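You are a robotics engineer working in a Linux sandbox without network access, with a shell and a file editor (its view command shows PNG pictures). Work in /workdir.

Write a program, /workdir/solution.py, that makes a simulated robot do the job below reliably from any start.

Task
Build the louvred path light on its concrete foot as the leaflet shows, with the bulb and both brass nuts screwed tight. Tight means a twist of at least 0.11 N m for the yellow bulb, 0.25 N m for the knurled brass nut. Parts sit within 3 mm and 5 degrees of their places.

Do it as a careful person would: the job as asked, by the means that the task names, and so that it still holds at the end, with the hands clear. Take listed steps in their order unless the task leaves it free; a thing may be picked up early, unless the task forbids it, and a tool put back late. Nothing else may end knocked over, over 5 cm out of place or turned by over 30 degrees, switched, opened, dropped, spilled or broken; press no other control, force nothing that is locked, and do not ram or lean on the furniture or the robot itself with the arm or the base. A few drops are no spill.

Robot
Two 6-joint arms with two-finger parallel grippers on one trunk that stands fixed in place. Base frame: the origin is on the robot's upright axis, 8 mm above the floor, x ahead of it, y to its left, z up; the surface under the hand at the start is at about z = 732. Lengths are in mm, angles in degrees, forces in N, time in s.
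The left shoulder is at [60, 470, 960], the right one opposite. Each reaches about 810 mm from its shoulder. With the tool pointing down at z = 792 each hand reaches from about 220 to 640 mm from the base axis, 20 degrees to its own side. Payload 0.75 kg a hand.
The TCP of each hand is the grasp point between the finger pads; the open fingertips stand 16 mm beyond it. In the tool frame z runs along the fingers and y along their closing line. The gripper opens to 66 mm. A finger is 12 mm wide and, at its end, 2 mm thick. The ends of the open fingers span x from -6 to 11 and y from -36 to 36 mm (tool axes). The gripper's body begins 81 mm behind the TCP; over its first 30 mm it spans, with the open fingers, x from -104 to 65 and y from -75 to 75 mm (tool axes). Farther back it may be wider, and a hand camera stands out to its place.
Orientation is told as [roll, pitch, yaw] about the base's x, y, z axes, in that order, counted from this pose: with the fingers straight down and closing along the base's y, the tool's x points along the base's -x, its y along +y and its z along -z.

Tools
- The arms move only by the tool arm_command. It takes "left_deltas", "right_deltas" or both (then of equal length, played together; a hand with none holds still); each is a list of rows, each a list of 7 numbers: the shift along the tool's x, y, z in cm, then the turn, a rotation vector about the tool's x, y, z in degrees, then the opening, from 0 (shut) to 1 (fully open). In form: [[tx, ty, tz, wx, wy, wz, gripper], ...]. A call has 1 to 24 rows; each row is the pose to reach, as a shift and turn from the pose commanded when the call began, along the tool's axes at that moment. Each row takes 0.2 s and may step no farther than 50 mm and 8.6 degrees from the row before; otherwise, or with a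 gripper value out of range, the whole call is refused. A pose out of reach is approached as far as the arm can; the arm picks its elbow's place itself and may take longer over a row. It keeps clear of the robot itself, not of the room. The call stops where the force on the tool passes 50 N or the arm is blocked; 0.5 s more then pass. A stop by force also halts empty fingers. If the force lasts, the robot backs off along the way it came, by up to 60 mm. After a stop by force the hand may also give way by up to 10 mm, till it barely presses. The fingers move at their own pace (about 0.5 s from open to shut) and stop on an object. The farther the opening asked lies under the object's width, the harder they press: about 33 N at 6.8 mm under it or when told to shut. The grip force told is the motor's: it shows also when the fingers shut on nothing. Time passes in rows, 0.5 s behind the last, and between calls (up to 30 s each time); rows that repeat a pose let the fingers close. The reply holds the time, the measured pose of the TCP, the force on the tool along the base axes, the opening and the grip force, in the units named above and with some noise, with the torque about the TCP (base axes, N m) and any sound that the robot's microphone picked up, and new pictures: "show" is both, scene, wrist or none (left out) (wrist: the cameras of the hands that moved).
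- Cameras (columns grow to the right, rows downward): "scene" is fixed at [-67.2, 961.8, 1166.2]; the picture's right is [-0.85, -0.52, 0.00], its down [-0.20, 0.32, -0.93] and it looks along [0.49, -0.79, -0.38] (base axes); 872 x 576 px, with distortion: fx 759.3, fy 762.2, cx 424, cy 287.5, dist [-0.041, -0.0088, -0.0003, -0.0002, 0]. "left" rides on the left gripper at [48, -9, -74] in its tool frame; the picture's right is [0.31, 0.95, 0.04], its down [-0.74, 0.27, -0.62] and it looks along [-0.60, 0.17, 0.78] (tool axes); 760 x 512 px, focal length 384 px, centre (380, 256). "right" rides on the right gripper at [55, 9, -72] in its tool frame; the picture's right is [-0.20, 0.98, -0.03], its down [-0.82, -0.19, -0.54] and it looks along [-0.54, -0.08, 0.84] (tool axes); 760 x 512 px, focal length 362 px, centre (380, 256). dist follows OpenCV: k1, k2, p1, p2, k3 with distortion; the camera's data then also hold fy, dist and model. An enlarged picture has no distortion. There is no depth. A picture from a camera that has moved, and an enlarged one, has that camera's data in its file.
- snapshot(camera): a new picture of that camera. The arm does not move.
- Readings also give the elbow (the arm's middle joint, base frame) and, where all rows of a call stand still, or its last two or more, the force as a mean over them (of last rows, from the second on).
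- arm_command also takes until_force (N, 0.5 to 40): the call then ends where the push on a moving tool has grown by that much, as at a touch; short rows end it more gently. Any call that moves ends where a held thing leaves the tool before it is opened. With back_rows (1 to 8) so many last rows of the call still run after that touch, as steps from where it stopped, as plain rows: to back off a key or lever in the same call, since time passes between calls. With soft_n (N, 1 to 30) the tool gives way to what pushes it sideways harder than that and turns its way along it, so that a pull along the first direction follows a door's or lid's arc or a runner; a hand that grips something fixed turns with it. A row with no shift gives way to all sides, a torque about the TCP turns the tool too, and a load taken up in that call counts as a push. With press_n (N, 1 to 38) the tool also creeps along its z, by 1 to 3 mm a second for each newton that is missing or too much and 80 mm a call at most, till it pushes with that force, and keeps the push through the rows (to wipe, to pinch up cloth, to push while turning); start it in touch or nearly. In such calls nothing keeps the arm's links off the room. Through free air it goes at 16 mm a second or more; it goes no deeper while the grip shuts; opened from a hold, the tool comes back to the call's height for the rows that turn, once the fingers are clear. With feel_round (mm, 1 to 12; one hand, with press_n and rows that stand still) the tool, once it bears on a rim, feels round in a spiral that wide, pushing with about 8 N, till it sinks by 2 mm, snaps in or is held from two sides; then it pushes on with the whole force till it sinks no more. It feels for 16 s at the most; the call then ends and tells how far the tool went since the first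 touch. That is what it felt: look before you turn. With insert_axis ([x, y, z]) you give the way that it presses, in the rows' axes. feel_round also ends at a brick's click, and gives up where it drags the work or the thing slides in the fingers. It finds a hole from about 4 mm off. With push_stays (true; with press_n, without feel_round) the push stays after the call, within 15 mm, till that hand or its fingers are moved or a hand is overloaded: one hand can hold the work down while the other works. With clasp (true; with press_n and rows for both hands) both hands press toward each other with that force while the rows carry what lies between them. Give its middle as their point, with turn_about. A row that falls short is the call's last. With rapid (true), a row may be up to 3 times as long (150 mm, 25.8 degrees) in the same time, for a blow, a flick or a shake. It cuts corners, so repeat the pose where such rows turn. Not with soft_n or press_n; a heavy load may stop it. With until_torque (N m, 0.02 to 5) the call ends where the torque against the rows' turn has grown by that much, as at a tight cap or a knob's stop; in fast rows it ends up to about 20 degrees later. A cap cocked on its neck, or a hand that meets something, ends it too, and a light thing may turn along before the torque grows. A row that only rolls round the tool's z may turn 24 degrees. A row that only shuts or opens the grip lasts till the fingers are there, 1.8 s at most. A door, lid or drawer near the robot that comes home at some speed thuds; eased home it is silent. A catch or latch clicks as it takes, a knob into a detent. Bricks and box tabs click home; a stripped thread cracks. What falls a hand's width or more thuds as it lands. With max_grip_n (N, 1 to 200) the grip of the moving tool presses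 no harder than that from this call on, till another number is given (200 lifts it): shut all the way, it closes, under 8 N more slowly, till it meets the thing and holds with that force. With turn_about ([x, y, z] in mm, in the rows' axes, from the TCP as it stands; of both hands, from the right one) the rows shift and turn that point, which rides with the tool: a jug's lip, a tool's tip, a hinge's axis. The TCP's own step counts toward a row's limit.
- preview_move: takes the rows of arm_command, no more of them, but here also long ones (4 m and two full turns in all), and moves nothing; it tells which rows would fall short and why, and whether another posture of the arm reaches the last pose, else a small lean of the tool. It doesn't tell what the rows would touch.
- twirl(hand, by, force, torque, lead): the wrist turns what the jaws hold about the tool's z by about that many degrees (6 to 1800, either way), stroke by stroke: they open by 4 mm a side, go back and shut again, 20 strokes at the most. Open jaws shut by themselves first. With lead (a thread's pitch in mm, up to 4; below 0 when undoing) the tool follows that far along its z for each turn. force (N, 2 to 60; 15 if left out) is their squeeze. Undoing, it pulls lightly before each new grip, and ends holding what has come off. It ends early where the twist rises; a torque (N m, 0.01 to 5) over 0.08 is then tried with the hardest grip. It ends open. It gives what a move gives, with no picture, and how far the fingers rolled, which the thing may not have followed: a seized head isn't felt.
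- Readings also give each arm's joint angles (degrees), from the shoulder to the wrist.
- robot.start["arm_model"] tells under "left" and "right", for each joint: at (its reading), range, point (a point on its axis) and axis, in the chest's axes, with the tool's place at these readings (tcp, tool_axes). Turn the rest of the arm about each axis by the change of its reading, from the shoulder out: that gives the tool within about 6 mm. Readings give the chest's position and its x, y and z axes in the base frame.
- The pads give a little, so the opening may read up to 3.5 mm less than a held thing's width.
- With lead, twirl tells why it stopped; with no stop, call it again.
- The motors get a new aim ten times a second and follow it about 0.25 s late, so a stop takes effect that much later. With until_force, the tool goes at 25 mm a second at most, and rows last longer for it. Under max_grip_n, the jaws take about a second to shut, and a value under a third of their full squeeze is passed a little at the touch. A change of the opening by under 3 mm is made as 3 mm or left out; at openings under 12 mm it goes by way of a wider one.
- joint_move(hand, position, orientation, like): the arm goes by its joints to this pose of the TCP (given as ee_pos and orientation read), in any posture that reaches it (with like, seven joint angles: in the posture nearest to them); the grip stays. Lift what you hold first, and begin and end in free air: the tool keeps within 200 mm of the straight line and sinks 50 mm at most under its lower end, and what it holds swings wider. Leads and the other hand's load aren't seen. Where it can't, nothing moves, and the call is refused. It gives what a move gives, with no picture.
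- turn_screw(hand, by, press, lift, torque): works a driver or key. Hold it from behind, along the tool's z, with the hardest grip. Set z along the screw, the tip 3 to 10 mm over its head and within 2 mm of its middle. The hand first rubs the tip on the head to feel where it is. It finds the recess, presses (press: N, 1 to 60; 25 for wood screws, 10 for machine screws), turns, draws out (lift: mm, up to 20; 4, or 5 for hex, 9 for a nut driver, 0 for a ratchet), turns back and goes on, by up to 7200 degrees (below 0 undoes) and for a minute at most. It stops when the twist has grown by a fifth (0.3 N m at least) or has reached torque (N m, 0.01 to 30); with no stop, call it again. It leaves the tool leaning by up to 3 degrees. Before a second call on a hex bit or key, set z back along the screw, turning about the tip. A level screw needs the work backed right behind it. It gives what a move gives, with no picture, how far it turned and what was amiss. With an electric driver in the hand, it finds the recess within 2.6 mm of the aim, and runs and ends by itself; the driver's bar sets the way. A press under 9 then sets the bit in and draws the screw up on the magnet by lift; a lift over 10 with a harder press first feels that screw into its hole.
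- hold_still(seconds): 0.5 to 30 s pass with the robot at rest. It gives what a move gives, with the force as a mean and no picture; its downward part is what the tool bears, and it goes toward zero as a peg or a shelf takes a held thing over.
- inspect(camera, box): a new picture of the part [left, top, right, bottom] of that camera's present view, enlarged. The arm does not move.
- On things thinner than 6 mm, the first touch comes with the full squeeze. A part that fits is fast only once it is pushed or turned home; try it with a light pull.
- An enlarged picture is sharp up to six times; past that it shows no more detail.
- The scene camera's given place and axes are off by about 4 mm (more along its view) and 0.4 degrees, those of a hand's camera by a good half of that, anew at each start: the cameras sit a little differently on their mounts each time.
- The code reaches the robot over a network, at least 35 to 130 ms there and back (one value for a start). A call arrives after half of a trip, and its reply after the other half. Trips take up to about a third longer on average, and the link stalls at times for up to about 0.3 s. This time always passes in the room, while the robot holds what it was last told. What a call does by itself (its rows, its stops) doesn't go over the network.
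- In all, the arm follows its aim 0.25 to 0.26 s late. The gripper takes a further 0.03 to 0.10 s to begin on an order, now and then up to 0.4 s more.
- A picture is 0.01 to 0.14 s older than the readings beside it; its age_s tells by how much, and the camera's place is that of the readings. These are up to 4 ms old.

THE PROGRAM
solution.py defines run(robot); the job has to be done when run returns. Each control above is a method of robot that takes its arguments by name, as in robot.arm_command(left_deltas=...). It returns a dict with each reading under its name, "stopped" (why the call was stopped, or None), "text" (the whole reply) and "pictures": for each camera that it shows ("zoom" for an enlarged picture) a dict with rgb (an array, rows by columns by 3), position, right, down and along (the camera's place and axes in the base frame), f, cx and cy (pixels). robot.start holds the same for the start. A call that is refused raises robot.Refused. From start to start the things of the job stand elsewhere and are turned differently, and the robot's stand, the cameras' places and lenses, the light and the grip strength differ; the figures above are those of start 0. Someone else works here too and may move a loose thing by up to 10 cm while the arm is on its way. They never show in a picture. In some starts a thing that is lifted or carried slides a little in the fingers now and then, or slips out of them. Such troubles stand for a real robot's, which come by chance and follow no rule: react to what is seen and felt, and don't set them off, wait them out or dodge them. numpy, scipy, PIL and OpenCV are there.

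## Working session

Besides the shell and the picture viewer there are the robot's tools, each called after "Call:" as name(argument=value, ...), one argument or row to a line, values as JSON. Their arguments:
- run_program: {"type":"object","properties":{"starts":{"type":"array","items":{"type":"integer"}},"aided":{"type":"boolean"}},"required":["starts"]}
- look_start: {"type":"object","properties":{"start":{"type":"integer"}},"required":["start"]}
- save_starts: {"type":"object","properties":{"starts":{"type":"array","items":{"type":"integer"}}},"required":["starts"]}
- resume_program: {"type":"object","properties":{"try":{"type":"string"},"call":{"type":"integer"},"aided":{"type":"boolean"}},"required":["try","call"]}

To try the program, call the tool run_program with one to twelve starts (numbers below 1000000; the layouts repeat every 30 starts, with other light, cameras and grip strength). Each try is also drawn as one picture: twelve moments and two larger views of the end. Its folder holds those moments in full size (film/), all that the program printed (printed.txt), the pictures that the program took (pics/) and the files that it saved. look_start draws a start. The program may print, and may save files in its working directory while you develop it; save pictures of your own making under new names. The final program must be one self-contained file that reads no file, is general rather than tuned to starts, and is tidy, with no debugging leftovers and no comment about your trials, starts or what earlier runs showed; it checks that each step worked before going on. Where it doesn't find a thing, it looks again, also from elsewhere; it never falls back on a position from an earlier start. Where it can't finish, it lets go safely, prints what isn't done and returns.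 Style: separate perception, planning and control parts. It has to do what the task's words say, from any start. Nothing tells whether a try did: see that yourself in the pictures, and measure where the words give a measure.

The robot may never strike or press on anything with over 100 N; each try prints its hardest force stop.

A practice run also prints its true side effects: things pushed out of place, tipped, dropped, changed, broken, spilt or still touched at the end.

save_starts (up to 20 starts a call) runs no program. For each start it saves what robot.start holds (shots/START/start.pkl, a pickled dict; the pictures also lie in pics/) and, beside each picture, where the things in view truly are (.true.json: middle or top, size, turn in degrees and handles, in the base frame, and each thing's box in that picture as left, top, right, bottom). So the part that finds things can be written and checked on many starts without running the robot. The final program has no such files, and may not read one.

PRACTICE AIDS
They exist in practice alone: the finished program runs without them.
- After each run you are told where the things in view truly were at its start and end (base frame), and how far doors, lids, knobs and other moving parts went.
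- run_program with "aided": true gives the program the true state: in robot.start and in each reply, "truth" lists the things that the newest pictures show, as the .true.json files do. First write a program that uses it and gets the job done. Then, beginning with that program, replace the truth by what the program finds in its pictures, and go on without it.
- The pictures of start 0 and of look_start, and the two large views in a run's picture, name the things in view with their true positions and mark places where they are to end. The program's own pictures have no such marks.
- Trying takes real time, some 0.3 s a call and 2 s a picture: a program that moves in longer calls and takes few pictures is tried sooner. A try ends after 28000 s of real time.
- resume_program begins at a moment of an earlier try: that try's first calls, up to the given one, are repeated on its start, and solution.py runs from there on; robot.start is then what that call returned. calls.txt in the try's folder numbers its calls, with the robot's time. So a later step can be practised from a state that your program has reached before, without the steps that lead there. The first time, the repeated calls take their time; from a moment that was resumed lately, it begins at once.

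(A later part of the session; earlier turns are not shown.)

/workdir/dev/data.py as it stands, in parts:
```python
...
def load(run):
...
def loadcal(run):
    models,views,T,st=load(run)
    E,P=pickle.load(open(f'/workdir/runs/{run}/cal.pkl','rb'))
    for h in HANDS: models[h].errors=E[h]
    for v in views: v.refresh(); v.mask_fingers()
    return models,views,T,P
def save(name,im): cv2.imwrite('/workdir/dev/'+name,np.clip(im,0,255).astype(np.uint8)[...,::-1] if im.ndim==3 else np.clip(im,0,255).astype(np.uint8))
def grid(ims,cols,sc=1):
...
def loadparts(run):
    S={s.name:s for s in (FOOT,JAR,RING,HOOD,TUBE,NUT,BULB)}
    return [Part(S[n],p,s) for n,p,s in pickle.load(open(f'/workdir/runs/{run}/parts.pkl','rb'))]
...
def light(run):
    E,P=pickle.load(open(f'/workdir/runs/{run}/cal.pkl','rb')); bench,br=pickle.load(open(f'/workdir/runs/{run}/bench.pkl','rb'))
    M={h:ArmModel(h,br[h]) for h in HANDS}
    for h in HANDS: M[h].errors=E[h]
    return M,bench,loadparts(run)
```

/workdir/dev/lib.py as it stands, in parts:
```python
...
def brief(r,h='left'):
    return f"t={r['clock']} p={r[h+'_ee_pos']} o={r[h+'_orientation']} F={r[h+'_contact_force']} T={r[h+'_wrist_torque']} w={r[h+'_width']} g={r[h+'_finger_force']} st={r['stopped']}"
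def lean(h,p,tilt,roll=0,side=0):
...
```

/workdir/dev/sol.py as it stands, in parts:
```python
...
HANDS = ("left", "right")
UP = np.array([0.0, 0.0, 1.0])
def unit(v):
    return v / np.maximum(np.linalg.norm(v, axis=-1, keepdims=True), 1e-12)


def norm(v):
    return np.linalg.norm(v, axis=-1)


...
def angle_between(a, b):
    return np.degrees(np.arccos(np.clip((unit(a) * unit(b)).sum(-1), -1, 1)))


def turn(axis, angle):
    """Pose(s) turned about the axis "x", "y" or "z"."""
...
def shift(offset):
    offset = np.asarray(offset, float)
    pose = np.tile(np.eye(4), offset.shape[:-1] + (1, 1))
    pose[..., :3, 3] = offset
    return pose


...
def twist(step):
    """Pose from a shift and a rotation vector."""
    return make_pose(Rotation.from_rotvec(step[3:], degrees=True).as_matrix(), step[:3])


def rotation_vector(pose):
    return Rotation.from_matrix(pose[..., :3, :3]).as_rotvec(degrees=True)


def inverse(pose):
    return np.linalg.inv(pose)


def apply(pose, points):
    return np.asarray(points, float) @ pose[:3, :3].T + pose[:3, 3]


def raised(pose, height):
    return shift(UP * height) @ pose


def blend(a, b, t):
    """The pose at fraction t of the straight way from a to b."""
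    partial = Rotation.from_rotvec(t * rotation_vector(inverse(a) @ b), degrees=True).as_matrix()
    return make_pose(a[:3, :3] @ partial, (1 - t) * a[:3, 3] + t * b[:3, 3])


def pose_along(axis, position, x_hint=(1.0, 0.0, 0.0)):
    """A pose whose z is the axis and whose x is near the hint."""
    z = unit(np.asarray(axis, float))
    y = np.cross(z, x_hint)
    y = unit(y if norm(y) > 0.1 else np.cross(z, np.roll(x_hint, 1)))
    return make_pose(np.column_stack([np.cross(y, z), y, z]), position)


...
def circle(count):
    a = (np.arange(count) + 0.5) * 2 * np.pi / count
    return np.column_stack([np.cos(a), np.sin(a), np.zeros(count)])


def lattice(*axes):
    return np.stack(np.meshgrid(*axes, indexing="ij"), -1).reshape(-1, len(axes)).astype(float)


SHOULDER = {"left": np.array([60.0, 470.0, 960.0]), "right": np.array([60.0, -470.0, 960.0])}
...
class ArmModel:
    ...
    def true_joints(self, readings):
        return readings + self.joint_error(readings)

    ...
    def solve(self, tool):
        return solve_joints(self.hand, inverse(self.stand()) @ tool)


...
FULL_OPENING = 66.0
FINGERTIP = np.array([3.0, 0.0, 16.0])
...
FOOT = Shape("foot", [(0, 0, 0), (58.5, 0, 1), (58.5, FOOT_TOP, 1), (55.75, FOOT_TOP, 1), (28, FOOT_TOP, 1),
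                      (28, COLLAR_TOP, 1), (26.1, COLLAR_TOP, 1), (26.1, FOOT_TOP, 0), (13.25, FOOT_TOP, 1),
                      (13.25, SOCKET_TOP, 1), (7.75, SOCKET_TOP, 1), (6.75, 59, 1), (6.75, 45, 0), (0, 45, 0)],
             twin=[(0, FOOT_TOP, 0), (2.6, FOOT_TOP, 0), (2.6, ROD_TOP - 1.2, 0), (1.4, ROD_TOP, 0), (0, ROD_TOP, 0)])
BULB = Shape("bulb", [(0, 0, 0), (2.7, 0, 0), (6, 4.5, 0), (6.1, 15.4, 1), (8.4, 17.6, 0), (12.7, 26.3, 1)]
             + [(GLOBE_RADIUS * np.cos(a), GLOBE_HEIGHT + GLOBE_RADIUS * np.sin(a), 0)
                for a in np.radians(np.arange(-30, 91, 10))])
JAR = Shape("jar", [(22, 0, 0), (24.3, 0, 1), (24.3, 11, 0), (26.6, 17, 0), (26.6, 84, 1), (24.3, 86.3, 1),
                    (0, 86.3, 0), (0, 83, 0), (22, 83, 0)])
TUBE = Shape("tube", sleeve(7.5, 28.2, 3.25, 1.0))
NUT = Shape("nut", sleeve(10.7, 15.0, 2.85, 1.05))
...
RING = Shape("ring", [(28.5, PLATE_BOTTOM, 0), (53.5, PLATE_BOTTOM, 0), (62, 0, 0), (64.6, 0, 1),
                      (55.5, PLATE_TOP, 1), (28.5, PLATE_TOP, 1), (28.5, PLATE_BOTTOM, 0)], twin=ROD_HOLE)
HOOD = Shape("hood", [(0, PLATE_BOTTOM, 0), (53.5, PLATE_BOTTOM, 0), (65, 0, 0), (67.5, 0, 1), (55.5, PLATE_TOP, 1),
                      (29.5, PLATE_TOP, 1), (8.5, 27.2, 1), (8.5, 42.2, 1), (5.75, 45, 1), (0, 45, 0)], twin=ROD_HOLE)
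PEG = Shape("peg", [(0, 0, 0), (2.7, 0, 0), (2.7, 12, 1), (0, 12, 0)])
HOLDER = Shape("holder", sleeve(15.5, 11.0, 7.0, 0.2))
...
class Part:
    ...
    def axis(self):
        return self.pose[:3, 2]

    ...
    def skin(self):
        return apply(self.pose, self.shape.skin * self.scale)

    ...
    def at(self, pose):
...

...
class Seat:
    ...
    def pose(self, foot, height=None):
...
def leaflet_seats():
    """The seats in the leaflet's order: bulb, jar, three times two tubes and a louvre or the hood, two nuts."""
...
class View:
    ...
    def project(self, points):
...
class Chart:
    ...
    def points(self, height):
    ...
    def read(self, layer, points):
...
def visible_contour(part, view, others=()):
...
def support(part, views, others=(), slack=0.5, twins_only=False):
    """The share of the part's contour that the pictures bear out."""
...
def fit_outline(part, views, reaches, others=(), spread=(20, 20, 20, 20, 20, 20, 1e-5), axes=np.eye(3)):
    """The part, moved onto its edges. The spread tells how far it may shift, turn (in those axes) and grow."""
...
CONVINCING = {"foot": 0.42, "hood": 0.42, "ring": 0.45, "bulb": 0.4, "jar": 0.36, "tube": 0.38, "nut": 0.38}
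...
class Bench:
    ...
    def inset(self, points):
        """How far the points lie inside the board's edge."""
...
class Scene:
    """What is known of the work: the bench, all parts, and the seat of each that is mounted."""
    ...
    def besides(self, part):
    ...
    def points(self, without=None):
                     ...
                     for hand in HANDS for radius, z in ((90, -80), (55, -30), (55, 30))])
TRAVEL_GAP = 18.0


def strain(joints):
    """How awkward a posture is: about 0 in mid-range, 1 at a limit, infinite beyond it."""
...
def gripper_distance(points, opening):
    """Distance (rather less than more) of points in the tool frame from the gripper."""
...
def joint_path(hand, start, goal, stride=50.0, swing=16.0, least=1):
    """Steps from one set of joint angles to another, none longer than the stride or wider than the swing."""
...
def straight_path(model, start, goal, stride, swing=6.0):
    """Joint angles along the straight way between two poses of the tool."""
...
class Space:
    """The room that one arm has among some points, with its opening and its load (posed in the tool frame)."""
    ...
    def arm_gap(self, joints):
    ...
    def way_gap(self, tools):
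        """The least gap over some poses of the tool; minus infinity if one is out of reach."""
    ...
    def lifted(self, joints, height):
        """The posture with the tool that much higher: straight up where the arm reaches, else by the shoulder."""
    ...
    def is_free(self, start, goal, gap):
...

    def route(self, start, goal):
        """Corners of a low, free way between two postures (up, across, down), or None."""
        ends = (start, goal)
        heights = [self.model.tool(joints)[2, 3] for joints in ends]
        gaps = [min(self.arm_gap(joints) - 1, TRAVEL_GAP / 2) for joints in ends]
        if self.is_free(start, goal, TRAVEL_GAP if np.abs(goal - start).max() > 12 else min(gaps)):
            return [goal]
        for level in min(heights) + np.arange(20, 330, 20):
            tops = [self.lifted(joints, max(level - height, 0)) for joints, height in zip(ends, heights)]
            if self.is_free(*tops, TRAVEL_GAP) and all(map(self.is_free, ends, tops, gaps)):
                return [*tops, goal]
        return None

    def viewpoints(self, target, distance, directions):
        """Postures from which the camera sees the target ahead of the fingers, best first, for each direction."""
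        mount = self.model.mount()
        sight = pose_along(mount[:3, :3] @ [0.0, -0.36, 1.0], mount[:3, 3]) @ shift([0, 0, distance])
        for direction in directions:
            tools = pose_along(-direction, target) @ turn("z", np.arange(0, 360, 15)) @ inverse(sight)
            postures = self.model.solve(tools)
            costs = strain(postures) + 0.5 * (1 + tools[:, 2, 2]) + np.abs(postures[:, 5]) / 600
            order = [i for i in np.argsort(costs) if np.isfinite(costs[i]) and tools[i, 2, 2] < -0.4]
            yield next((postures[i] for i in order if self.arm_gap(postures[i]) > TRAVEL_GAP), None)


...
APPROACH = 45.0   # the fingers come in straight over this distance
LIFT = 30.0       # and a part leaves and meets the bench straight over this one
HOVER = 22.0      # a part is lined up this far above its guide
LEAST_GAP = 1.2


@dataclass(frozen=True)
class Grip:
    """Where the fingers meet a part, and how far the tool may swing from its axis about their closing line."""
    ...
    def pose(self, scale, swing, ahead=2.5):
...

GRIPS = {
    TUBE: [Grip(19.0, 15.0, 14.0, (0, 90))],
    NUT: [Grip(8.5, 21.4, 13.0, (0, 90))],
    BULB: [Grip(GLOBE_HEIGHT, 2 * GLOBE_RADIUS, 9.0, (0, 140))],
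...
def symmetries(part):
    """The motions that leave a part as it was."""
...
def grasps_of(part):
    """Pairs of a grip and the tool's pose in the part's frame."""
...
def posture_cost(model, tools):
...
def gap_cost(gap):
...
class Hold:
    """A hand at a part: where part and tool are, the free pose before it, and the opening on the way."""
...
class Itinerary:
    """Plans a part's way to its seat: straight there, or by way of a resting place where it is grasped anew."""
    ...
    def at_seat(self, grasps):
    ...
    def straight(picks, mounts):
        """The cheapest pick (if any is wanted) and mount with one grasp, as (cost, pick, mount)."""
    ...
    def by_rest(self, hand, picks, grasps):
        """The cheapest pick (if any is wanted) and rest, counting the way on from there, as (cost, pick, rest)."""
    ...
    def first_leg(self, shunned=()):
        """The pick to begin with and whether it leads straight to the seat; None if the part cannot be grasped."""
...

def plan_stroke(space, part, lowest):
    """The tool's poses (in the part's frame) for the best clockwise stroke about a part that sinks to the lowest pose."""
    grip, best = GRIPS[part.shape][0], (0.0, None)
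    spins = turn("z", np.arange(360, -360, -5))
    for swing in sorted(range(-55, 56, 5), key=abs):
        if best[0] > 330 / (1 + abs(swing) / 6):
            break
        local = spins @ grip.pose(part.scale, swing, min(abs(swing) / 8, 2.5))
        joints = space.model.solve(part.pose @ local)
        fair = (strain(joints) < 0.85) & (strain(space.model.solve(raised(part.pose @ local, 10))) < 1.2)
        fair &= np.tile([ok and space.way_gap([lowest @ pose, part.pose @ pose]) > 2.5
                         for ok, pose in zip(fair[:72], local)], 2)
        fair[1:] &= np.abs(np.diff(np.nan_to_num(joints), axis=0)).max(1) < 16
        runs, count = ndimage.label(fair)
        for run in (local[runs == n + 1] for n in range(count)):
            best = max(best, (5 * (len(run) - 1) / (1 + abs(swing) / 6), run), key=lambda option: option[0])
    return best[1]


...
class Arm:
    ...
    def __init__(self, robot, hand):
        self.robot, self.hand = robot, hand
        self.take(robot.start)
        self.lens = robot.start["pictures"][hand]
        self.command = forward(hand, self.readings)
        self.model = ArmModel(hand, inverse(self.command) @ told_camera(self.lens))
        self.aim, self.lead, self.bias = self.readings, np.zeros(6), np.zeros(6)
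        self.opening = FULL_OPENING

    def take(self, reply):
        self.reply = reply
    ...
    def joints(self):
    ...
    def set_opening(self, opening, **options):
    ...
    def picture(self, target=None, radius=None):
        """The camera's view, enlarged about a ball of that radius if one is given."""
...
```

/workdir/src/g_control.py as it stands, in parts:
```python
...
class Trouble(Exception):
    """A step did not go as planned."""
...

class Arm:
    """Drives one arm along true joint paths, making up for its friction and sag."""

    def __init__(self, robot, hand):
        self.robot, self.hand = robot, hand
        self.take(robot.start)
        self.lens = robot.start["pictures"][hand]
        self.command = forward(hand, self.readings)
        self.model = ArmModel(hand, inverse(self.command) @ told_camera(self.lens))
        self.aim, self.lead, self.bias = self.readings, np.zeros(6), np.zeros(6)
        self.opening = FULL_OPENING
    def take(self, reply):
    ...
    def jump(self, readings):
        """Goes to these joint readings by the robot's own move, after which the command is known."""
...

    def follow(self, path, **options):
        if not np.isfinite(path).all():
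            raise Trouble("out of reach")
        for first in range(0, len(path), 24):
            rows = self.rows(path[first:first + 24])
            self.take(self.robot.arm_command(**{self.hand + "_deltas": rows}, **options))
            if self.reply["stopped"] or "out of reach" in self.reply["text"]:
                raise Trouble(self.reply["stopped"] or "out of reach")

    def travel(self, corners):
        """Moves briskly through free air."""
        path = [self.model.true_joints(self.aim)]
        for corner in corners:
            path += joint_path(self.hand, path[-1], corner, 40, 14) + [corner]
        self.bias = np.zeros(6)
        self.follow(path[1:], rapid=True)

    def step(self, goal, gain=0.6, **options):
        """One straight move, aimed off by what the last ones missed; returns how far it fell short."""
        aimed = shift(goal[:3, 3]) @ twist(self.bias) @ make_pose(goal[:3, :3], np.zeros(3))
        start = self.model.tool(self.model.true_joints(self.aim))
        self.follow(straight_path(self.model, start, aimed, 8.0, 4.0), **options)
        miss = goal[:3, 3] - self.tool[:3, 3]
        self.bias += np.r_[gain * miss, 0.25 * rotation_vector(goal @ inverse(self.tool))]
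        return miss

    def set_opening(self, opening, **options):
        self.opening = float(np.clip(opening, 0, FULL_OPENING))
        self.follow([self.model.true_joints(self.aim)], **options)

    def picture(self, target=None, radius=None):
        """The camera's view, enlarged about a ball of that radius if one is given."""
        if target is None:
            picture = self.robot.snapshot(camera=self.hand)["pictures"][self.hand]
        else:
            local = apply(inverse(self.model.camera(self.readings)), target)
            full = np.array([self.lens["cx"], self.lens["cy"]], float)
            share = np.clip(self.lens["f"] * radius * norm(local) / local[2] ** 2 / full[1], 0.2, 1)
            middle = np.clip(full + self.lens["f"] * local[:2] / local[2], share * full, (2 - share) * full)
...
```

```bash
cd /workdir && dev/lg
```

```text
grasp foot ((0.7502979668508509), (3.3692416907259144), (270), 30) [42.27 43.06 78.12 -33.03 42.02 -111.73]
 fit foot [-0.02 -0.52 -0.32] turn 0.2 sup 0.77
 w 27.2 33.3 F [-0.2, -1.9, 6.2] T [0.4, 0.09, 0.23] 
0.0 [4.4 -2.4 -0.12] [2.74 -1.15 16.08 -0.28 -0.43 -0.15] w 27.2 32.9 F [1.9, -1.3, -14.2] T [-0.33, -0.18, -0.08] 
0.1 [4.44 1.2 -0.69] [4.96 -0.55 16.08 -0.36 -0.77 -0.23] w 27.2 32.6 F [10.7, -11.8, -12.9] T [-0.27, 0.17, 0.13] 
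0.2 [2.04 1.2 -0.79] [5.98 0.04 16.08 -0.43 -1.03 -0.24] w 27.2 33.3 F [10.7, -12.6, -13.5] T [-0.11, 0.24, 0.14] 
0.3 [1.41 0.49 -1.09] [6.68 0.29 16.08 -0.49 -1.19 -0.27] w 27.2 32.7 F [10.5, -11.6, -12.3] T [-0.08, 0.18, 0.14] 
0.4 [0.13 0.06 -1.01] [6.75 0.31 16.08 -0.55 -1.27 -0.2] w 27.2 33.4 F [10.7, -11.5, -12.3] T [0.04, 0.26, 0.17] 
0.5 [-0.19 -0.08 -1.3] [6.65 0.27 16.08 -0.62 -1.33 -0.12] w 27.2 33.0 F [9.9, -11.0, -12.3] T [0.13, 0.24, 0.17] 
0.5 [0.17 -0.3 -1.28] [6.74 0.12 16.08 -0.68 -1.39 -0.] w 27.2 33.2 F [10.9, -10.4, -13.4] T [0.07, 0.22, 0.11] 
0.6 [-1.24 0.46 -1.19] [6.12 0.35 16.08 -0.72 -1.43 0.09] w 27.2 33.3 F [9.6, -10.5, -13.2] T [0.01, 0.14, 0.04] 
0.7 [-0.49 -0.49 -1.26] [5.87 0.11 16.08 -0.79 -1.51 0.08] w 27.2 33.0 F [10.5, -9.3, -12.4] T [0.02, 0.13, 0.12] 
0.8 [0.67 -1.11 -1.45] [6.2 -0.44 16.08 -0.86 -1.6 0.06] w 27.2 33.4 F [10.8, -9.6, -14.1] T [0.09, 0.18, 0.13] 
0.9 [-0.18 1.17 -1.34] [6.12 0.14 16.08 -0.91 -1.58 0.09] w 27.2 33.1 F [9.4, -10.6, -11.7] T [0.18, 0.25, 0.17] 
1.0 [-0.13 -0.61 -1.65] [6.05 -0.16 16.08 -0.94 -1.56 0.08] w 27.2 32.6 F [10.1, -9.1, -13.0] T [0.11, 0.18, 0.14] 
1.0 [-0.14 -0.71 -1.65] [5.98 -0.52 16.08 -0.97 -1.54 0.07] w 27.2 33.0 F [7.1, -6.2, -13.8] T [0.05, 0.12, 0.02] 
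1.0 [-0.36 -0.71 -1.66] [5.8 -0.87 16.08 -0.94 -1.54 0.04] w 27.2 32.9 F [7.2, -8.1, -11.8] T [0.41, 0.1, 0.14] 
rest w 27.2 33.3 F [-0.4, 0.5, 9.6] T [-0.17, -0.23, -0.09] 
steps 5:(-1.8 -0.2 -0.1) 15:(2.3 -0.9 1.7) 40:(0.7 0.6 2.0) 70:(-0.3 1.3 -0.8)
 fit foot [0.09 0.93 -0.22] turn 0.0 sup 0.79
```

```bash
cd /workdir && python3 - <<'E'
import re
def sub(f,a,b,n=1):
    s=open(f).read(); assert a in s,(f,a); open(f,'w').write(s.replace(a,b,n))
open('dev/ed.py','w').write('''def sub(f,a,b,n=1):
    import glob
    f=glob.glob(f'/workdir/src/{f}*')[0] if '/' not in f else f
    s=open(f).read(); assert a in s,(f,a); open(f,'w').write(s.replace(a,b,n))
def between(f,a,b,new):
    """replaces from a up to (not including) b"""
    import glob
    f=glob.glob(f'/workdir/src/{f}*')[0] if '/' not in f else f
    s=open(f).read(); i=s.index(a); j=s.index(b,i+1) if b else len(s); open(f,'w').write(s[:i]+new+s[j:])
''')
import sys; sys.path.insert(0,'dev')
from ed import *
between('e_paths','    def route(self','    def viewpoints','''    def exits(self, joints, level):
        """Free ways from a posture up to a level: straight up, or first a little aside."""
        tool = self.model.tool(joints)
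        gap, rise = min(self.arm_gap(joints) - 1, TRAVEL_GAP / 3), max(level - tool[2, 3], 0)
        for aside in np.vstack([np.zeros(3), 20 * circle(8), 50 * circle(8)]):
            corner = self.model.solve(shift(aside) @ tool)
            if np.isfinite(strain(corner)) or not aside.any():
                top = self.lifted(corner, rise)
                if self.is_free(joints, corner, gap) and self.is_free(corner, top, gap):
                    return [corner, top]
        return None

    def route(self, start, goal):
        """Corners of a free way between two postures (up, across, down), or None."""
        places = np.array([self.model.tool(joints)[:3, 3] for joints in (start, goal)])
        lowest = self.bench.top + TRAVEL_HEIGHT + (self.load.size if self.load else 0)
        if norm(places[1, :2] - places[0, :2]) < 50 or places[:, 2].min() > lowest:
            gap = min(self.arm_gap(start) - 1, self.arm_gap(goal) - 1, TRAVEL_GAP)
            if self.is_free(start, goal, TRAVEL_GAP if np.abs(goal - start).max() > 12 else gap):
                return [goal]
            lowest = places[:, 2].min() + 20
        for level in lowest + np.arange(0, 260, 25):
            up, down = self.exits(start, level), self.exits(goal, level)
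            if up and down and self.is_free(up[-1], down[-1], TRAVEL_GAP):
                return [*up, *down[::-1], goal]
        return None

''')
sub('e_paths','TRAVEL_GAP = 18.0\n','TRAVEL_GAP = 18.0\nTRAVEL_HEIGHT = 125.0  # above the board, so that the fingers also clear things that have been moved\n')
sub('f_grasps','''GRIPS = {
''','''GRIPS = {
    FOOT: [Grip(52.0, 26.5, 12.0, (0, 60))],
''')
sub('f_grasps','''def plan_stroke(''','''def distance_from_way(points, start, ends):
    """The least level distance of some points from the straight way to each end."""
    offsets, ways = points[:, :2] - start[:2], ends[:, :2] - start[:2]
    shares = np.clip(ways @ offsets.T / (norm(ways)[:, None] ** 2 + 1e-6), 0, 1)
    return norm(offsets - shares[..., None] * ways[:, None]).min(1)


def plan_station(scene, hand):
    """Where on the board the hand can work on the foot from straight above, and the parts that lie in the way."""
    bench, foot = scene.bench, scene.foot
    start, radius = foot.pose[:3, 3], foot.scale * FOOT.radius
    spots = apply(bench.board, lattice(np.arange(-90, 91, 10), np.arange(-100, 261, 10), [0]))
    if foot.axis[2] > 0.999 and bench.inset(start) > 35:
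        spots = np.vstack([start, spots])
    length = norm(spots - start)
    costs = ((norm((spots - SHOULDER[hand])[:, :2]) - WORK_REACH) / 55) ** 2 + length / 200 + 0.6 * (length > 0)
    loose, blocks = scene.loose(), []
    for part in loose + bench.fixtures:
        now = distance_from_way(part.skin, start, start[None])[0]
        blocks.append(distance_from_way(part.skin, start, spots) < min(radius + 7, now - 0.5))
        room = cKDTree(part.skin[:, :2]).query(spots[:, :2])[0] - radius
        costs += np.where(blocks[-1], 2.5, 1.5 * np.clip(1 - room / 35, 0, 1)) if part in loose else 99 * blocks[-1]
    best = costs.argmin()
    return pose_along(UP, spots[best], foot.pose[:3, 0]), [part for part, block in zip(loose, blocks) if block[best]]


def plan_slide(scene, model, station):
    """The hold on the foot's socket with which it can be slid to the station, or None."""
    foot, grip = scene.foot, GRIPS[FOOT][0]
    opening = grip.opening(foot.scale, 5)
    local = np.vstack(symmetries(foot) @ np.array([pose for _, pose in grasps_of(foot)])[:, None])
    costs = posture_cost(model, foot.pose @ local) + posture_cost(model, station @ local)
    space, holds = Space(model, scene.bench, scene.points(foot), opening), []
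    for i in np.flatnonzero(np.isfinite(costs)):
        approach = local[i] @ shift(np.linspace(0, -APPROACH * UP, 4))
        approach = np.vstack([approach, raised(approach[-1], 30)[None], raised(approach[-1], 60)[None]])
        gap = min(gripper_distance(apply(inverse(tool), foot.scale * FOOT.skin), opening) for tool in approach)
        cost = costs[i] + gap_cost(gap)
        if cost < min((hold.cost for hold in holds), default=np.inf):
            way = [blend(foot.pose, station, t) @ local[i] for t in np.linspace(0, 1, 12)]
            if space.way_gap([*way, *foot.pose @ approach[:4], *station @ approach[:4]]) > 4:
                holds.append(Hold(model.hand, grip, foot.pose, way[0], foot.pose @ approach[3], opening, cost))
    return holds[-1] if holds else None


def plan_stroke(''')
sub('f_grasps','LEAST_GAP = 1.2\n','LEAST_GAP = 1.2\nWORK_REACH = 430.0  # the distance from the shoulder at which a hand is most nimble\n')
between('g_control','    def follow(self','    def set_opening','''    def follow(self, path, **options):
        if not np.isfinite(path).all():
            raise Trouble("a pose is out of reach")
        for first in range(0, len(path), 24):
            rows = self.rows(path[first:first + 24])
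            try:
                self.take(self.robot.arm_command(**{self.hand + "_deltas": rows}, **options))
                fault = self.reply["stopped"] or ("out of reach" in self.reply["text"] and "the arm fell short")
            except self.robot.Refused as refusal:
                fault = str(refusal)
            if fault:
                self.jump(self.readings)
                raise Trouble(fault)

    @property
    def aimed_joints(self):
        return self.model.true_joints(self.aim)

    def travel(self, corners):
        """Moves briskly through free air."""
        path = [self.aimed_joints]
        for corner in corners:
            if np.abs(corner - path[-1]).max() > 0.01:
                path += joint_path(self.hand, path[-1], corner, 40, 14) + [corner]
        self.bias = np.zeros(6)
        self.follow(path[1:], rapid=True)

    def step(self, goal, gain=0.55, focus=FINGERTIP, **options):
        """One straight move, aimed off by what the last ones missed; returns how far the focus fell short."""
        place = shift(apply(goal, focus))
        aimed = place @ twist(self.bias) @ inverse(place) @ goal
        self.follow(straight_path(self.model, self.model.tool(self.aimed_joints), aimed, 8.0, 4.0), **options)
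        miss = apply(goal, focus) - apply(self.tool, focus)
        self.bias += np.r_[gain * miss, 0.4 * np.max(gain) * rotation_vector(goal @ inverse(self.tool))]
        self.bias = np.clip(self.bias, -MOST_BIAS, MOST_BIAS)
        return miss

''')
sub('g_control','''

class Arm:''','''MOST_BIAS = np.array([10.0] * 3 + [2.0] * 3)


class Arm:''')
E
sed -n 1,25p src/g_control.py; head -c 1500 runs/021_start7/calls.txt
```

```text
# =====================================================================================
# Control
# =====================================================================================


class Trouble(Exception):
    """A step did not go as planned."""


FRICTION = np.array([0.15, 0.40, 0.45, 0.08, 0.15, 0.15])  # how far each joint trails its command
FRICTION_PER_LOAD = np.array([0.0, 0.10, 0.0, 0.3, 0.3, 0.0])  # and how much farther per N m
SAG_PER_LOAD = np.array([0.0, 0.175, 0.09, 0.75, 0.4, 0.0])
REVERSAL = np.array([0.05, 0.12, 0.12, 0.12, 0.12, 0.12])  # the change of aim over which the lead builds up
MOST_BIAS = np.array([10.0] * 3 + [2.0] * 3)


class Arm:
    """Drives one arm along true joint paths, making up for its friction and sag."""

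    def __init__(self, robot, hand):
        self.robot, self.hand = robot, hand
        self.take(robot.start)
        self.lens = robot.start["pictures"][hand]
        self.command = forward(hand, self.readings)
        self.model = ArmModel(hand, inverse(self.command) @ told_camera(self.lens))
1 0.8 s joint_move
2 1.6 s joint_move
3 5.0 s arm_command
4 10.7 s arm_command
5 10.8 s inspect
6 12.0 s arm_command
7 13.2 s arm_command
8 14.2 s arm_command
9 15.0 s arm_command
10 15.8 s arm_command
11 16.6 s arm_command
12 17.6 s arm_command
13 18.6 s arm_command
14 19.4 s arm_command
15 20.4 s arm_command
16 21.4 s arm_command
17 22.4 s arm_command
18 23.4 s arm_command
19 24.4 s arm_command
20 25.4 s arm_command
21 26.5 s arm_command
22 27.5 s arm_command
23 28.3 s arm_command
24 29.3 s arm_command
25 30.1 s arm_command
26 30.9 s arm_command
27 32.0 s arm_command
28 33.9 s arm_command
29 34.7 s arm_command
30 35.7 s arm_command
31 37.1 s arm_command
32 38.6 s arm_command
33 38.7 s inspect
```

```bash
cd /workdir && cat > dev/build.sh <<'E'
#!/bin/bash
# joins the parts into one file; with a second argument the debug lines go
cd /workdir; python3 - "${1:-dev/sol.py}" "$2" <<'PY'
import glob,sys
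s='\n\n\n'.join(open(f).read().strip('\n') for f in sorted(glob.glob('src/*.py')))+'\n'
if sys.argv[2]: s=''.join(l for l in s.splitlines(True) if not l.rstrip().endswith('#D'))
else: s+='\n\n'+open('dev/dbg.py').read()
open(sys.argv[1],'w').write(s)
PY
E
cat > dev/dbg.py <<'E'
np.set_printoptions(precision=1, suppress=True, linewidth=200)
DBG = dict(calls=0, snaps=0)
def say(*x):
    f = lambda v: '%.2f' % v if isinstance(v, (float, np.floating)) else '(' + ' '.join('%.1f' % a for a in np.ravel(v)) + ')' if isinstance(v, np.ndarray) else str(v)
    print(DBG['calls'], *map(f, x), file=open('log.txt', 'a'))
def state(a):
    h, r = a.hand, a.reply
    return 'w %s %s F%s T%s %s' % (a.width, r[h + '_finger_force'], r[h + '_contact_force'], r[h + '_wrist_torque'], [v for k, v in r.items() if 'sound' in k or k == 'stopped' and v] or '')
def snap(v, parts, size=320):
    import os; os.makedirs('snaps', exist_ok=True); DBG['snaps'] += 1
    p = parts[0]; c = v.project(p.centre); l = apply(inverse(v.pose), p.centre); r = min(1.15 * v.focal * (p.size + 6) * norm(l) / l[2] ** 2, 0.55 * v.rgb.shape[1]); k = size / 2 / r
    A = np.array([[k, 0, size / 2 - k * c[0]], [0, k, size / 2 - k * c[1]]]); im = cv2.warpAffine((255 * (v.rgb / 255.) ** 0.7).astype(np.uint8), A, (size, size), flags=cv2.INTER_CUBIC)
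    for q in parts:
        for u in (v.project(visible_contour(q, v, [o for o in parts if o is not q and o.shape is not JAR])[0]) * k + A[:, 2]).round().astype(int):
            if 0 <= u[0] < size and 0 <= u[1] < size: im[u[1], u[0] - 1:u[0] + 1] = (255, 0, 0)
    cv2.putText(im, str(DBG['snaps']), (3, 18), 0, .6, (0, 255, 255), 2); cv2.imwrite('snaps/%d.png' % DBG['snaps'], im[..., ::-1])
    return '#%d' % DBG['snaps']
E
cat > dev/sn <<'E'
#!/usr/bin/env python3
import sys,glob,cv2,numpy as np
a=sys.argv[1:]; d=sorted(glob.glob('/workdir/runs/*'))[-1]
if a and '_' in a[0]: d=glob.glob('/workdir/runs/*'+a.pop(0).replace('_','_start'))[0]
n=[i for s in a for i in range(int(s.split('-')[0]),int(s.split('-')[-1])+1)] or range(1,len(glob.glob(d+'/snaps/*'))+1)
I=[i for i in (cv2.imread(f'{d}/snaps/{i}.png') for i in n) if i is not None]; c=min(len(I),4 if len(I)<9 else 5)
while len(I)%c: I.append(I[0]*0)
M=np.vstack([np.hstack(I[i:i+c]) for i in range(0,len(I),c)])
cv2.imwrite('/workdir/dev/m.png',M if len(I)<9 else cv2.resize(M,None,fx=.8,fy=.8,interpolation=cv2.INTER_AREA))
E
chmod +x dev/sn
cat >> src/c_outline.py <<'E'


def track(part, view, others, spread, axes=np.eye(3)):
    """The part as one close view shows it, searched for from near to far, and how well the view bears it out."""
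    others = [other for other in others if other.shape is not JAR and norm(other.centre - part.centre) < 220]
    best = (0.0, part)
    for first in (4, 2, 0):
        trial = fit_outline(part, [view], (8, 5, 3, 2, 1.3, 1, 0.6, 0.6)[first:], others, (*spread, 1e-5), axes)
        best = max(best, (support(trial, [view], others) + 0.005 * first, trial), key=lambda option: option[0])
        if best[0] > 0.72:
            break
    return best[::-1]
E
cat > src/h_handling.py <<'E'
PARKED = np.array([0.0, -10.0, 100.0, 0.0, 80.0, 0.0])
RESTING = (6, 6, 0.7, 1.5, 1.5, 8)     # how far a resting part may be from where it is thought (shifts, turns)
IN_FINGERS = (3, 0.5, 3, 1.5, 5, 3)   # the same for a held part, in the tool's axes


class Lost(Trouble):
    """A part is not where it was thought to be."""


class Handling:
    """Takes parts up and sets them down, looking before each touch."""

    def __init__(self, arms, scene):
        self.arms, self.scene = arms, scene

    def space(self, arm, opening=0.0):
        return Space(arm.model, self.scene.bench, self.scene.points(arm.held), max(arm.width, opening), arm.load)

    def move(self, arm, joints, opening=None):
        corners = self.space(arm, opening or 0).route(arm.aimed_joints, joints)
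        if corners is None:
            raise Trouble("there is no free way")
        arm.opening = opening or arm.opening
        arm.travel(corners)

    def park(self, arm):
        if np.abs(arm.aimed_joints - PARKED).max() > 3:
            self.move(arm, PARKED)

    def go(self, arm, tool, opening=None):
        self.park(next(other for other in self.arms.values() if other is not arm))
        self.move(arm, arm.model.solve(tool), opening)

    def look_at(self, arm, part):
        """Brings a resting part's pose up to date; returns the motion from the old pose to the new."""
        view = arm.picture(part.centre, part.size + 12)
        seen, backing = track(part, view, self.scene.besides(part), RESTING)
        say('  look', part.shape.name, seen.centre - part.centre, angle_between(seen.axis, part.axis), backing, snap(view, [seen]))  #D
        if backing < CONVINCING[part.shape.name]:
            raise Lost(f"the {part.shape.name} is not where it was")
        motion, part.pose = seen.pose @ inverse(part.pose), seen.pose
        return motion

    def look_at_load(self, arm, margin=12.0):
        """Brings the held part's pose in the fingers up to date; returns the view."""
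        view = arm.picture(apply(arm.tool, arm.load.centre), arm.load.size + margin)
        seen, backing = track(arm.load.at(view.tool @ arm.load.pose), view, [], IN_FINGERS, view.tool[:3, :3])
        now = seen.at(inverse(view.tool) @ seen.pose)
        say('  load', seen.shape.name, now.centre - arm.load.centre, rotation_vector(now.pose @ inverse(arm.load.pose)), backing, snap(view, [seen, self.scene.foot]))  #D
        if backing > CONVINCING[seen.shape.name]:
            arm.load = now
        return view

    @staticmethod
    def close_in(arm, goal, way, focus=FINGERTIP):
        """Goes to the goal from the direction of the way, in ever shorter steps."""
        for distance in (22, 12, 7, 3, 0):
            miss = arm.step(shift(unit(way) * distance) @ goal, focus=focus)
        say('  closed in', miss @ goal[:3, :3])  #D
        return miss

    def grasp(self, part, hold):
        """Closes the fingers on a part."""
        arm = self.arms[hold.hand]
        self.go(arm, hold.before, hold.opening)
        tool = self.look_at(arm, part) @ hold.tool
        if norm((tool - hold.tool)[:3, 3]) > 5:
            raise Trouble(f"the {part.shape.name} has moved")
        self.close_in(arm, tool, -tool[:3, 2])
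        arm.set_opening(FULL_OPENING if hold.grip.spreads else 0)
        say('  grasped', state(arm))  #D
        if abs(arm.width - part.scale * hold.grip.width) > 4:
            self.let_go(arm, hold.opening, hold.before)
            raise Lost(f"the fingers missed the {part.shape.name}")
        return arm, tool

    def pick(self, part, hold):
        arm, tool = self.grasp(part, hold)
        arm.held, arm.load = part, part.at(inverse(tool) @ part.pose)
        arm.step(raised(tool, 8), gain=0)
        arm.step(raised(tool, LIFT), gain=0)
        self.look_at_load(arm)
        return arm

    @staticmethod
    def let_go(arm, opening, retreat):
        arm.set_opening(opening)
        arm.held = arm.load = None
        start = arm.tool
        for distance in (4, 12):
            arm.step(blend(start, retreat, distance / norm((retreat - start)[:3, 3])), gain=0.3)
        arm.step(retreat)

    def put(self, arm, hold):
        """Sets the held part down on the bench."""
        part = arm.held
        self.go(arm, hold.before)
        arm.load = part.at(inverse(hold.tool) @ hold.pose)
        self.look_at_load(arm)
        tool = hold.pose @ inverse(arm.load.pose)
        self.close_in(arm, tool, UP)
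        arm.step(raised(tool, -3), gain=0)
        part.pose = hold.pose
        self.let_go(arm, hold.opening, raised(tool, LIFT))
        self.look_at(arm, part)

    def slide_foot(self, hold, station):
        """Draws the foot over the board by its socket, bearing some of its weight."""
        foot = self.scene.foot
        arm, tool = self.grasp(foot, hold)
        grasp, start = inverse(foot.pose) @ tool, foot.pose
        length = norm((station - start)[:3, 3])
        for gone in np.linspace(0, length, int(length / 10) + 2):
            level = blend(start, station, min(gone / min(length, 25), 1))
            level[:2, 3] = blend(start, station, gone / length)[:2, 3]
            arm.bias[2] = 10
            arm.step(level @ grasp)
        arm.bias = np.zeros(6)
        arm.step(arm.tool, gain=0)
        foot.pose = shift(np.r_[(arm.tool - station @ grasp)[:2, 3], 0]) @ station
        self.let_go(arm, hold.opening, arm.tool @ shift(-APPROACH * UP))
        self.look_at(arm, foot)

    def insert(self, arm, seat, hold):
        """Brings the held part over its guide and lowers it to the height of the hold; returns the height reached."""
        part, foot = arm.held, self.scene.foot
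        self.go(arm, hold.before)
        arm.load = part.at(inverse(hold.tool) @ hold.pose)
        top, end = foot.local(apply(hold.before, arm.load.pose[:3, 3]))[2], foot.local(hold.pose[:3, 3])[2]

        def lower(height, gain=0.55):
            miss = arm.step(seat.pose(foot, height) @ inverse(arm.load.pose), gain, arm.load.pose[:3, 3])
            say('   at', round(height, 1), miss, arm.reply[arm.hand + '_contact_force'][2])  #D
            return height - miss @ foot.axis / foot.scale

        self.look_at_load(arm, 30)
        for height in [*np.arange(top - 8, seat.entry + 16, -15), seat.entry + 13, seat.entry + 8, seat.entry + 4]:
            lower(height)
        self.look_at_load(arm)
        for height in [seat.entry + 1, *np.arange(seat.entry - 2, end + 1, -3)[:3],
                       *np.arange(seat.entry - 18, end + 4, -12), end]:
            reached = lower(height, np.array([0.4, 0.4, 0.2]))
            if reached > height + 6:
                break
        return reached
E
python3 - <<'E'
import sys; sys.path.insert(0,'/workdir/dev')
from ed import *
sub('g_control','''        self.opening = FULL_OPENING
''','''        self.opening = FULL_OPENING
        self.held = self.load = None  # the part in the fingers, and the same posed in the tool frame
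''')
E
cat > dev/exp.py <<'E'
import sys; sys.path.insert(0,'/workdir/dev')
import sol, pickle, time, glob, os
from sol import *
from data import loadparts
class Counted:
    def __init__(s,r): s.r=r
    def __getattr__(s,n):
        f=getattr(s.r,n)
        if n in ('start','Refused'): return f
        def g(**k):
            r=f(**k); DBG['calls']+=1; return r
        return g
def setup(robot,run):
    robot=Counted(robot); A={h:Arm(robot,h) for h in HANDS}
    E,P=pickle.load(open(f'/workdir/runs/{run}/cal.pkl','rb'))
    bench,br=pickle.load(open(f'/workdir/runs/{run}/bench.pkl','rb'))
    for h in A:
        A[h].model.errors=E[h]; A[h].model.bracket=br[h]; A[h].jump(A[h].readings)
    return A,Scene(bench,loadparts(run))
SH={s.name:s for s in (FOOT,JAR,RING,HOOD,TUBE,NUT,BULB,PEG,HOLDER)}
class P(pickle.Pickler):
    def persistent_id(s,o): return o.name if isinstance(o,Shape) else 'robot' if isinstance(o,Counted) else None
def mark(*x):
    P(open('state%d.pkl'%DBG['calls'],'wb')).dump(x); say('MARK')
def resume(robot,run,call):
    robot=Counted(robot)
    class U(pickle.Unpickler):
        def persistent_load(s,n): return SH.get(n,robot)
    DBG['calls']=call
    return U(open(glob.glob(f'/workdir/runs/{run}*/state{call}.pkl')[0],'rb')).load()
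def truth(a,name):
    r=a.robot.snapshot(camera='scene'); return [(t['centre'],t['yaw'],t.get('tilt')) for t in r['truth'] if name in t['name'] and 'size' in t]
def fetch(H,seat,w='left'):
    """brings a part into the worker's hand; returns its hold at the seat"""
    S=H.scene; M={h:a.model for h,a in H.arms.items()}
    for p in sorted([p for p in S.loose() if p.shape is seat.shape],key=lambda p:norm(p.centre-SHOULDER[w])):
        for k in range(4):
            I=Itinerary(S,M,w,p,seat); cost,pick,direct=I.first_leg(); say(p.shape.name,p.centre,cost,direct)
            if pick is None: break
            a=H.pick(p,pick); g=[(pick.grip,inverse(a.load.pose))]
            if direct: return I.straight(None,I.at_seat(g))[2]
            H.put(a,I.by_rest(pick.hand,None,g)[2])
E
dev/build.sh; cat > solution.py <<'E'
import sys; sys.path.insert(0,'/workdir/dev')
from exp import *
def run(robot):
    A,S=setup(robot,'007_start6'); H=Handling(A,S); a=A['left']; seats=leaflet_seats()
    hold=fetch(H,seats[0]); say(a.model.solve(hold.tool),inverse(hold.tool)@hold.pose)
    say('reached',H.insert(a,seats[0],hold)); mark(H,hold)
    for h in (51,48,45,42):
        m=a.step(seats[0].pose(S.foot,h)@inverse(a.load.pose),np.array([.4,.4,0])); say(h,m,state(a))
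    say(truth(a,'bulb'),truth(a,'foot')); H.look_at_load(a,30); mark(H,hold)
E
```

```text
(no output)
```

Call:
run_program(
  starts=[6],
  aided=true,
)

```text
start 6: the program ran to its end; ended at 27 s after 30 calls; force stops 0; side effects: pl bulb is still touched; picture: runs/022_start6/film.png
truly, at the start (base frame, mm): concrete lamp foot middle [438.0, 216.0, 832.0], turned -61.0 degrees; tinted lamp jar middle [526.0, 283.0, 805.0], turned -4.0 degrees; white spacer tube middle [323.0, -63.0, 775.0], turned -73.0 degrees; white spacer tube middle [298.0, 121.0, 775.0], turned 92.0 degrees; green louvre ring middle [291.0, 450.0, 769.0], turned -126.0 degrees; white spacer tube middle [546.0, 192.0, 775.0], turned 136.0 degrees; white spacer tube middle [272.0, -6.0, 756.0], turned -84.0 degrees; green louvre ring middle [518.0, 498.0, 767.0], turned -90.0 degrees; white spacer tube middle [262.0, 227.0, 775.0], turned 12.0 degrees; white spacer tube middle [378.0, -34.0, 775.0], turned -157.0 degrees; black lamp hood middle [518.0, 63.0, 784.0], turned 103.0 degrees; yellow bulb middle [280.0, 272.0, 789.0], turned 23.0 degrees; knurled brass nut middle [320.0, -164.0, 757.0], turned 39.0 degrees; knurled brass nut middle [426.0, -100.0, 768.0], turned 22.0 degrees; path light board middle [406.0, 210.0, 761.0], turned -79.0 degrees
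truly, at the end (base frame, mm): concrete lamp foot middle [438.0, 216.0, 832.0], turned -61.0 degrees; tinted lamp jar middle [526.0, 283.0, 805.0], turned -4.0 degrees; white spacer tube middle [323.0, -63.0, 775.0], turned -73.0 degrees; white spacer tube middle [298.0, 121.0, 775.0], turned 92.0 degrees; green louvre ring middle [291.0, 450.0, 769.0], turned -126.0 degrees; white spacer tube middle [547.0, 192.0, 775.0], turned 136.0 degrees; white spacer tube middle [272.0, -6.0, 756.0], turned -84.0 degrees; green louvre ring middle [518.0, 498.0, 767.0], turned -90.0 degrees; white spacer tube middle [262.0, 227.0, 775.0], turned 12.0 degrees; white spacer tube middle [378.0, -35.0, 775.0], turned -157.0 degrees; black lamp hood middle [518.0, 63.0, 784.0], turned 103.0 degrees; yellow bulb middle [438.0, 216.0, 844.0], turned -9.0 degrees; knurled brass nut middle [320.0, -164.0, 757.0], turned 39.0 degrees; knurled brass nut middle [426.0, -100.0, 768.0], turned 22.0 degrees; path light board middle [406.0, 210.0, 761.0], turned -79.0 degrees; path light leaflet middle [791.0, 370.0, 881.0], turned -89.0 degrees
```

```bash
cd /workdir && dev/lg; dev/sn
```

```text
2 bulb (284.6 269.3 788.8) 0.37 True
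5 look bulb (0.1 -0.8 0.1) 0.02 0.83 #1
10 closed in (-0.8 0.3 -0.1)
11 grasped w 33.7 32.9 F[-2.0, 0.1, 5.5] T[-0.08, -0.01, 0.06] 
14 load bulb (-1.1 0.1 0.1) (0.1 0.3 0.1) 0.76 #2
14 (37.0 32.1 80.6 -7.1 74.2 -37.4) (-1.0 0.3 0.2 -5.1 0.3 1.0 0.0 0.0 -0.2 0.0 -1.0 47.4 0.0 0.0 0.0 1.0)
16 load bulb (0.0 -0.1 -0.2) (-0.1 -0.2 -0.1) 0.75 #3
17 at 71.00 (0.4 -1.7 0.8) 2.90
18 at 66.00 (-0.4 -0.9 -0.2) 2.20
19 at 62.00 (0.4 -0.3 -0.2) 3.50
20 load bulb (0.0 -0.0 -0.1) (-0.1 0.2 -0.0) 0.76 #4
21 at 59.00 (0.1 0.2 -0.2) 2.70
22 at 56.00 (0.2 -0.0 0.4) 3.30
23 at 54.00 (0.6 -0.0 1.0) 4.40
23 reached 52.99
23 MARK
24 51 (0.1 0.1 -1.9) w 33.7 32.9 F[2.8, -2.2, 10.1] T[0.02, 0.9, 0.07] 
25 48 (-0.1 0.1 -4.9) w 33.7 33.1 F[1.9, -2.5, 13.4] T[0.08, 0.94, 0.08] 
26 45 (-0.6 -0.0 -8.1) w 33.7 32.5 F[1.6, -3.0, 20.1] T[0.12, 0.92, 0.1] 
27 42 (-0.9 0.1 -11.1) w 33.7 32.4 F[-2.8, 0.8, 25.2] T[0.17, 0.95, 0.07] 
29 [([438.0, 216.0, 844.0], -9.0, 0)] [([438.0, 216.0, 832.0], -61.0, 0)]
30 load bulb (0.1 -0.0 -0.3) (-0.0 -0.3 -0.0) 0.75 #5
30 MARK
```

View /workdir/dev/m.png

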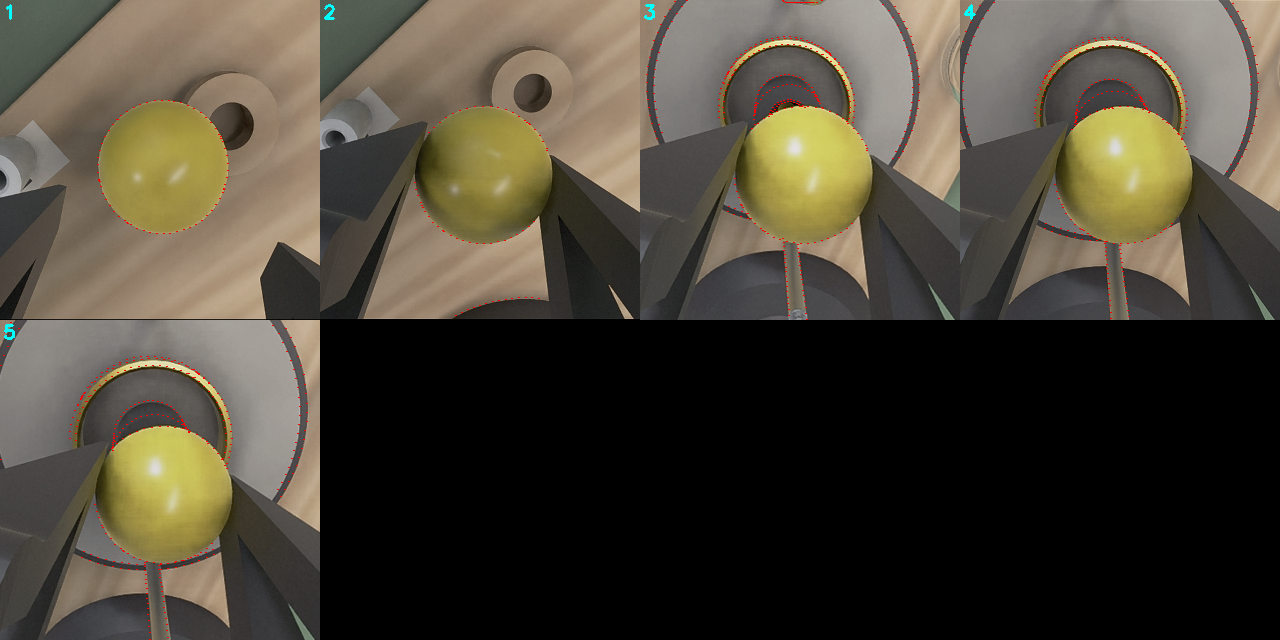

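```bash
cd /workdir && cat > solution.py <<'E'
import sys; sys.path.insert(0,'/workdir/dev')
from exp import *
def run(robot):
    H,hold=resume(robot,'022',23); S=H.scene; a=H.arms['left']; seat=leaflet_seats()[0]; p=a.held; f=S.foot
    h=f.local(apply(a.tool,a.load.pose[:3,3]))[2]; p.pose=seat.pose(f,h); op=hold.grip.opening(p.scale,3)
    k=plan_stroke(Space(a.model,S.bench,S.points(p),op),p,seat.pose(f)); say(len(k),a.model.solve(p.pose@k[[0,-1]]),a.joints)
    a.set_opening(op); say(truth(a,'bulb')); a.bias*=0
    if abs(a.model.solve(p.pose@k[0])[5]-a.joints[5])>120: k=turn('z',180)@k
    for n in range(16):
        Q=list(a.model.solve(p.pose@k))
        a.follow(joint_path('left',a.aimed_joints,Q[0],40,14),rapid=True); a.set_opening(0); z0=a.tool[2,3]; o=[]
        for j in (1,6,11):
            a.follow(Q[j:j+5]); o.append(a.reply['left_wrist_torque'][2])
            if abs(o[-1])>.3: break
        say(n,o,a.tool[2,3]-z0,(a.tool-p.pose@k[-1])[:3,3],state(a)); a.set_opening(op)
        v=a.picture(p.centre,p.size+12); q,s=track(p,v,[f],(.3,.3,4,.1,.1,.1)); h=f.local(q.pose[:3,3])[2]; p.pose=seat.pose(f,h)
        say('   h',h,s,truth(a,'bulb'))
        if abs(o[-1])>.3: break
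    say(a.reply['text']); mark(H,hold,k)
E
```

```text
(no output)
```

Call:
resume_program(
  try="022_start6",
  call=23,
  aided=true,
)

```text
start 6: the program ran to its end; ended at 155 s after 120 calls; force stops 0; side effects: none; picture: runs/023_start6/film.png
truly, at the start (base frame, mm): concrete lamp foot middle [438.0, 216.0, 832.0], turned -61.0 degrees; tinted lamp jar middle [526.0, 283.0, 805.0], turned -4.0 degrees; white spacer tube middle [323.0, -63.0, 775.0], turned -73.0 degrees; white spacer tube middle [298.0, 121.0, 775.0], turned 92.0 degrees; green louvre ring middle [291.0, 450.0, 769.0], turned -126.0 degrees; white spacer tube middle [546.0, 192.0, 775.0], turned 136.0 degrees; white spacer tube middle [272.0, -6.0, 756.0], turned -84.0 degrees; green louvre ring middle [518.0, 498.0, 767.0], turned -90.0 degrees; white spacer tube middle [262.0, 227.0, 775.0], turned 12.0 degrees; white spacer tube middle [378.0, -34.0, 775.0], turned -157.0 degrees; black lamp hood middle [518.0, 63.0, 784.0], turned 103.0 degrees; yellow bulb middle [280.0, 272.0, 789.0], turned 23.0 degrees; knurled brass nut middle [320.0, -164.0, 757.0], turned 39.0 degrees; knurled brass nut middle [426.0, -100.0, 768.0], turned 22.0 degrees; path light board middle [406.0, 210.0, 761.0], turned -79.0 degrees
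truly, at the end (base frame, mm): concrete lamp foot middle [439.0, 220.0, 832.0], turned -68.0 degrees; tinted lamp jar middle [526.0, 283.0, 805.0], turned -4.0 degrees; white spacer tube middle [323.0, -63.0, 775.0], turned -73.0 degrees; white spacer tube middle [298.0, 121.0, 775.0], turned 92.0 degrees; green louvre ring middle [291.0, 450.0, 769.0], turned -126.0 degrees; white spacer tube middle [547.0, 192.0, 775.0], turned 136.0 degrees; white spacer tube middle [272.0, -6.0, 756.0], turned -84.0 degrees; green louvre ring middle [518.0, 498.0, 767.0], turned -90.0 degrees; white spacer tube middle [262.0, 227.0, 775.0], turned 12.0 degrees; white spacer tube middle [378.0, -35.0, 775.0], turned -157.0 degrees; black lamp hood middle [518.0, 63.0, 784.0], turned 103.0 degrees; yellow bulb middle [439.0, 220.0, 836.0], turned -1.0 degrees; knurled brass nut middle [320.0, -164.0, 757.0], turned 39.0 degrees; knurled brass nut middle [426.0, -100.0, 768.0], turned 22.0 degrees; path light board middle [406.0, 210.0, 761.0], turned -79.0 degrees; path light leaflet middle [791.0, 370.0, 881.0], turned -89.0 degrees
```

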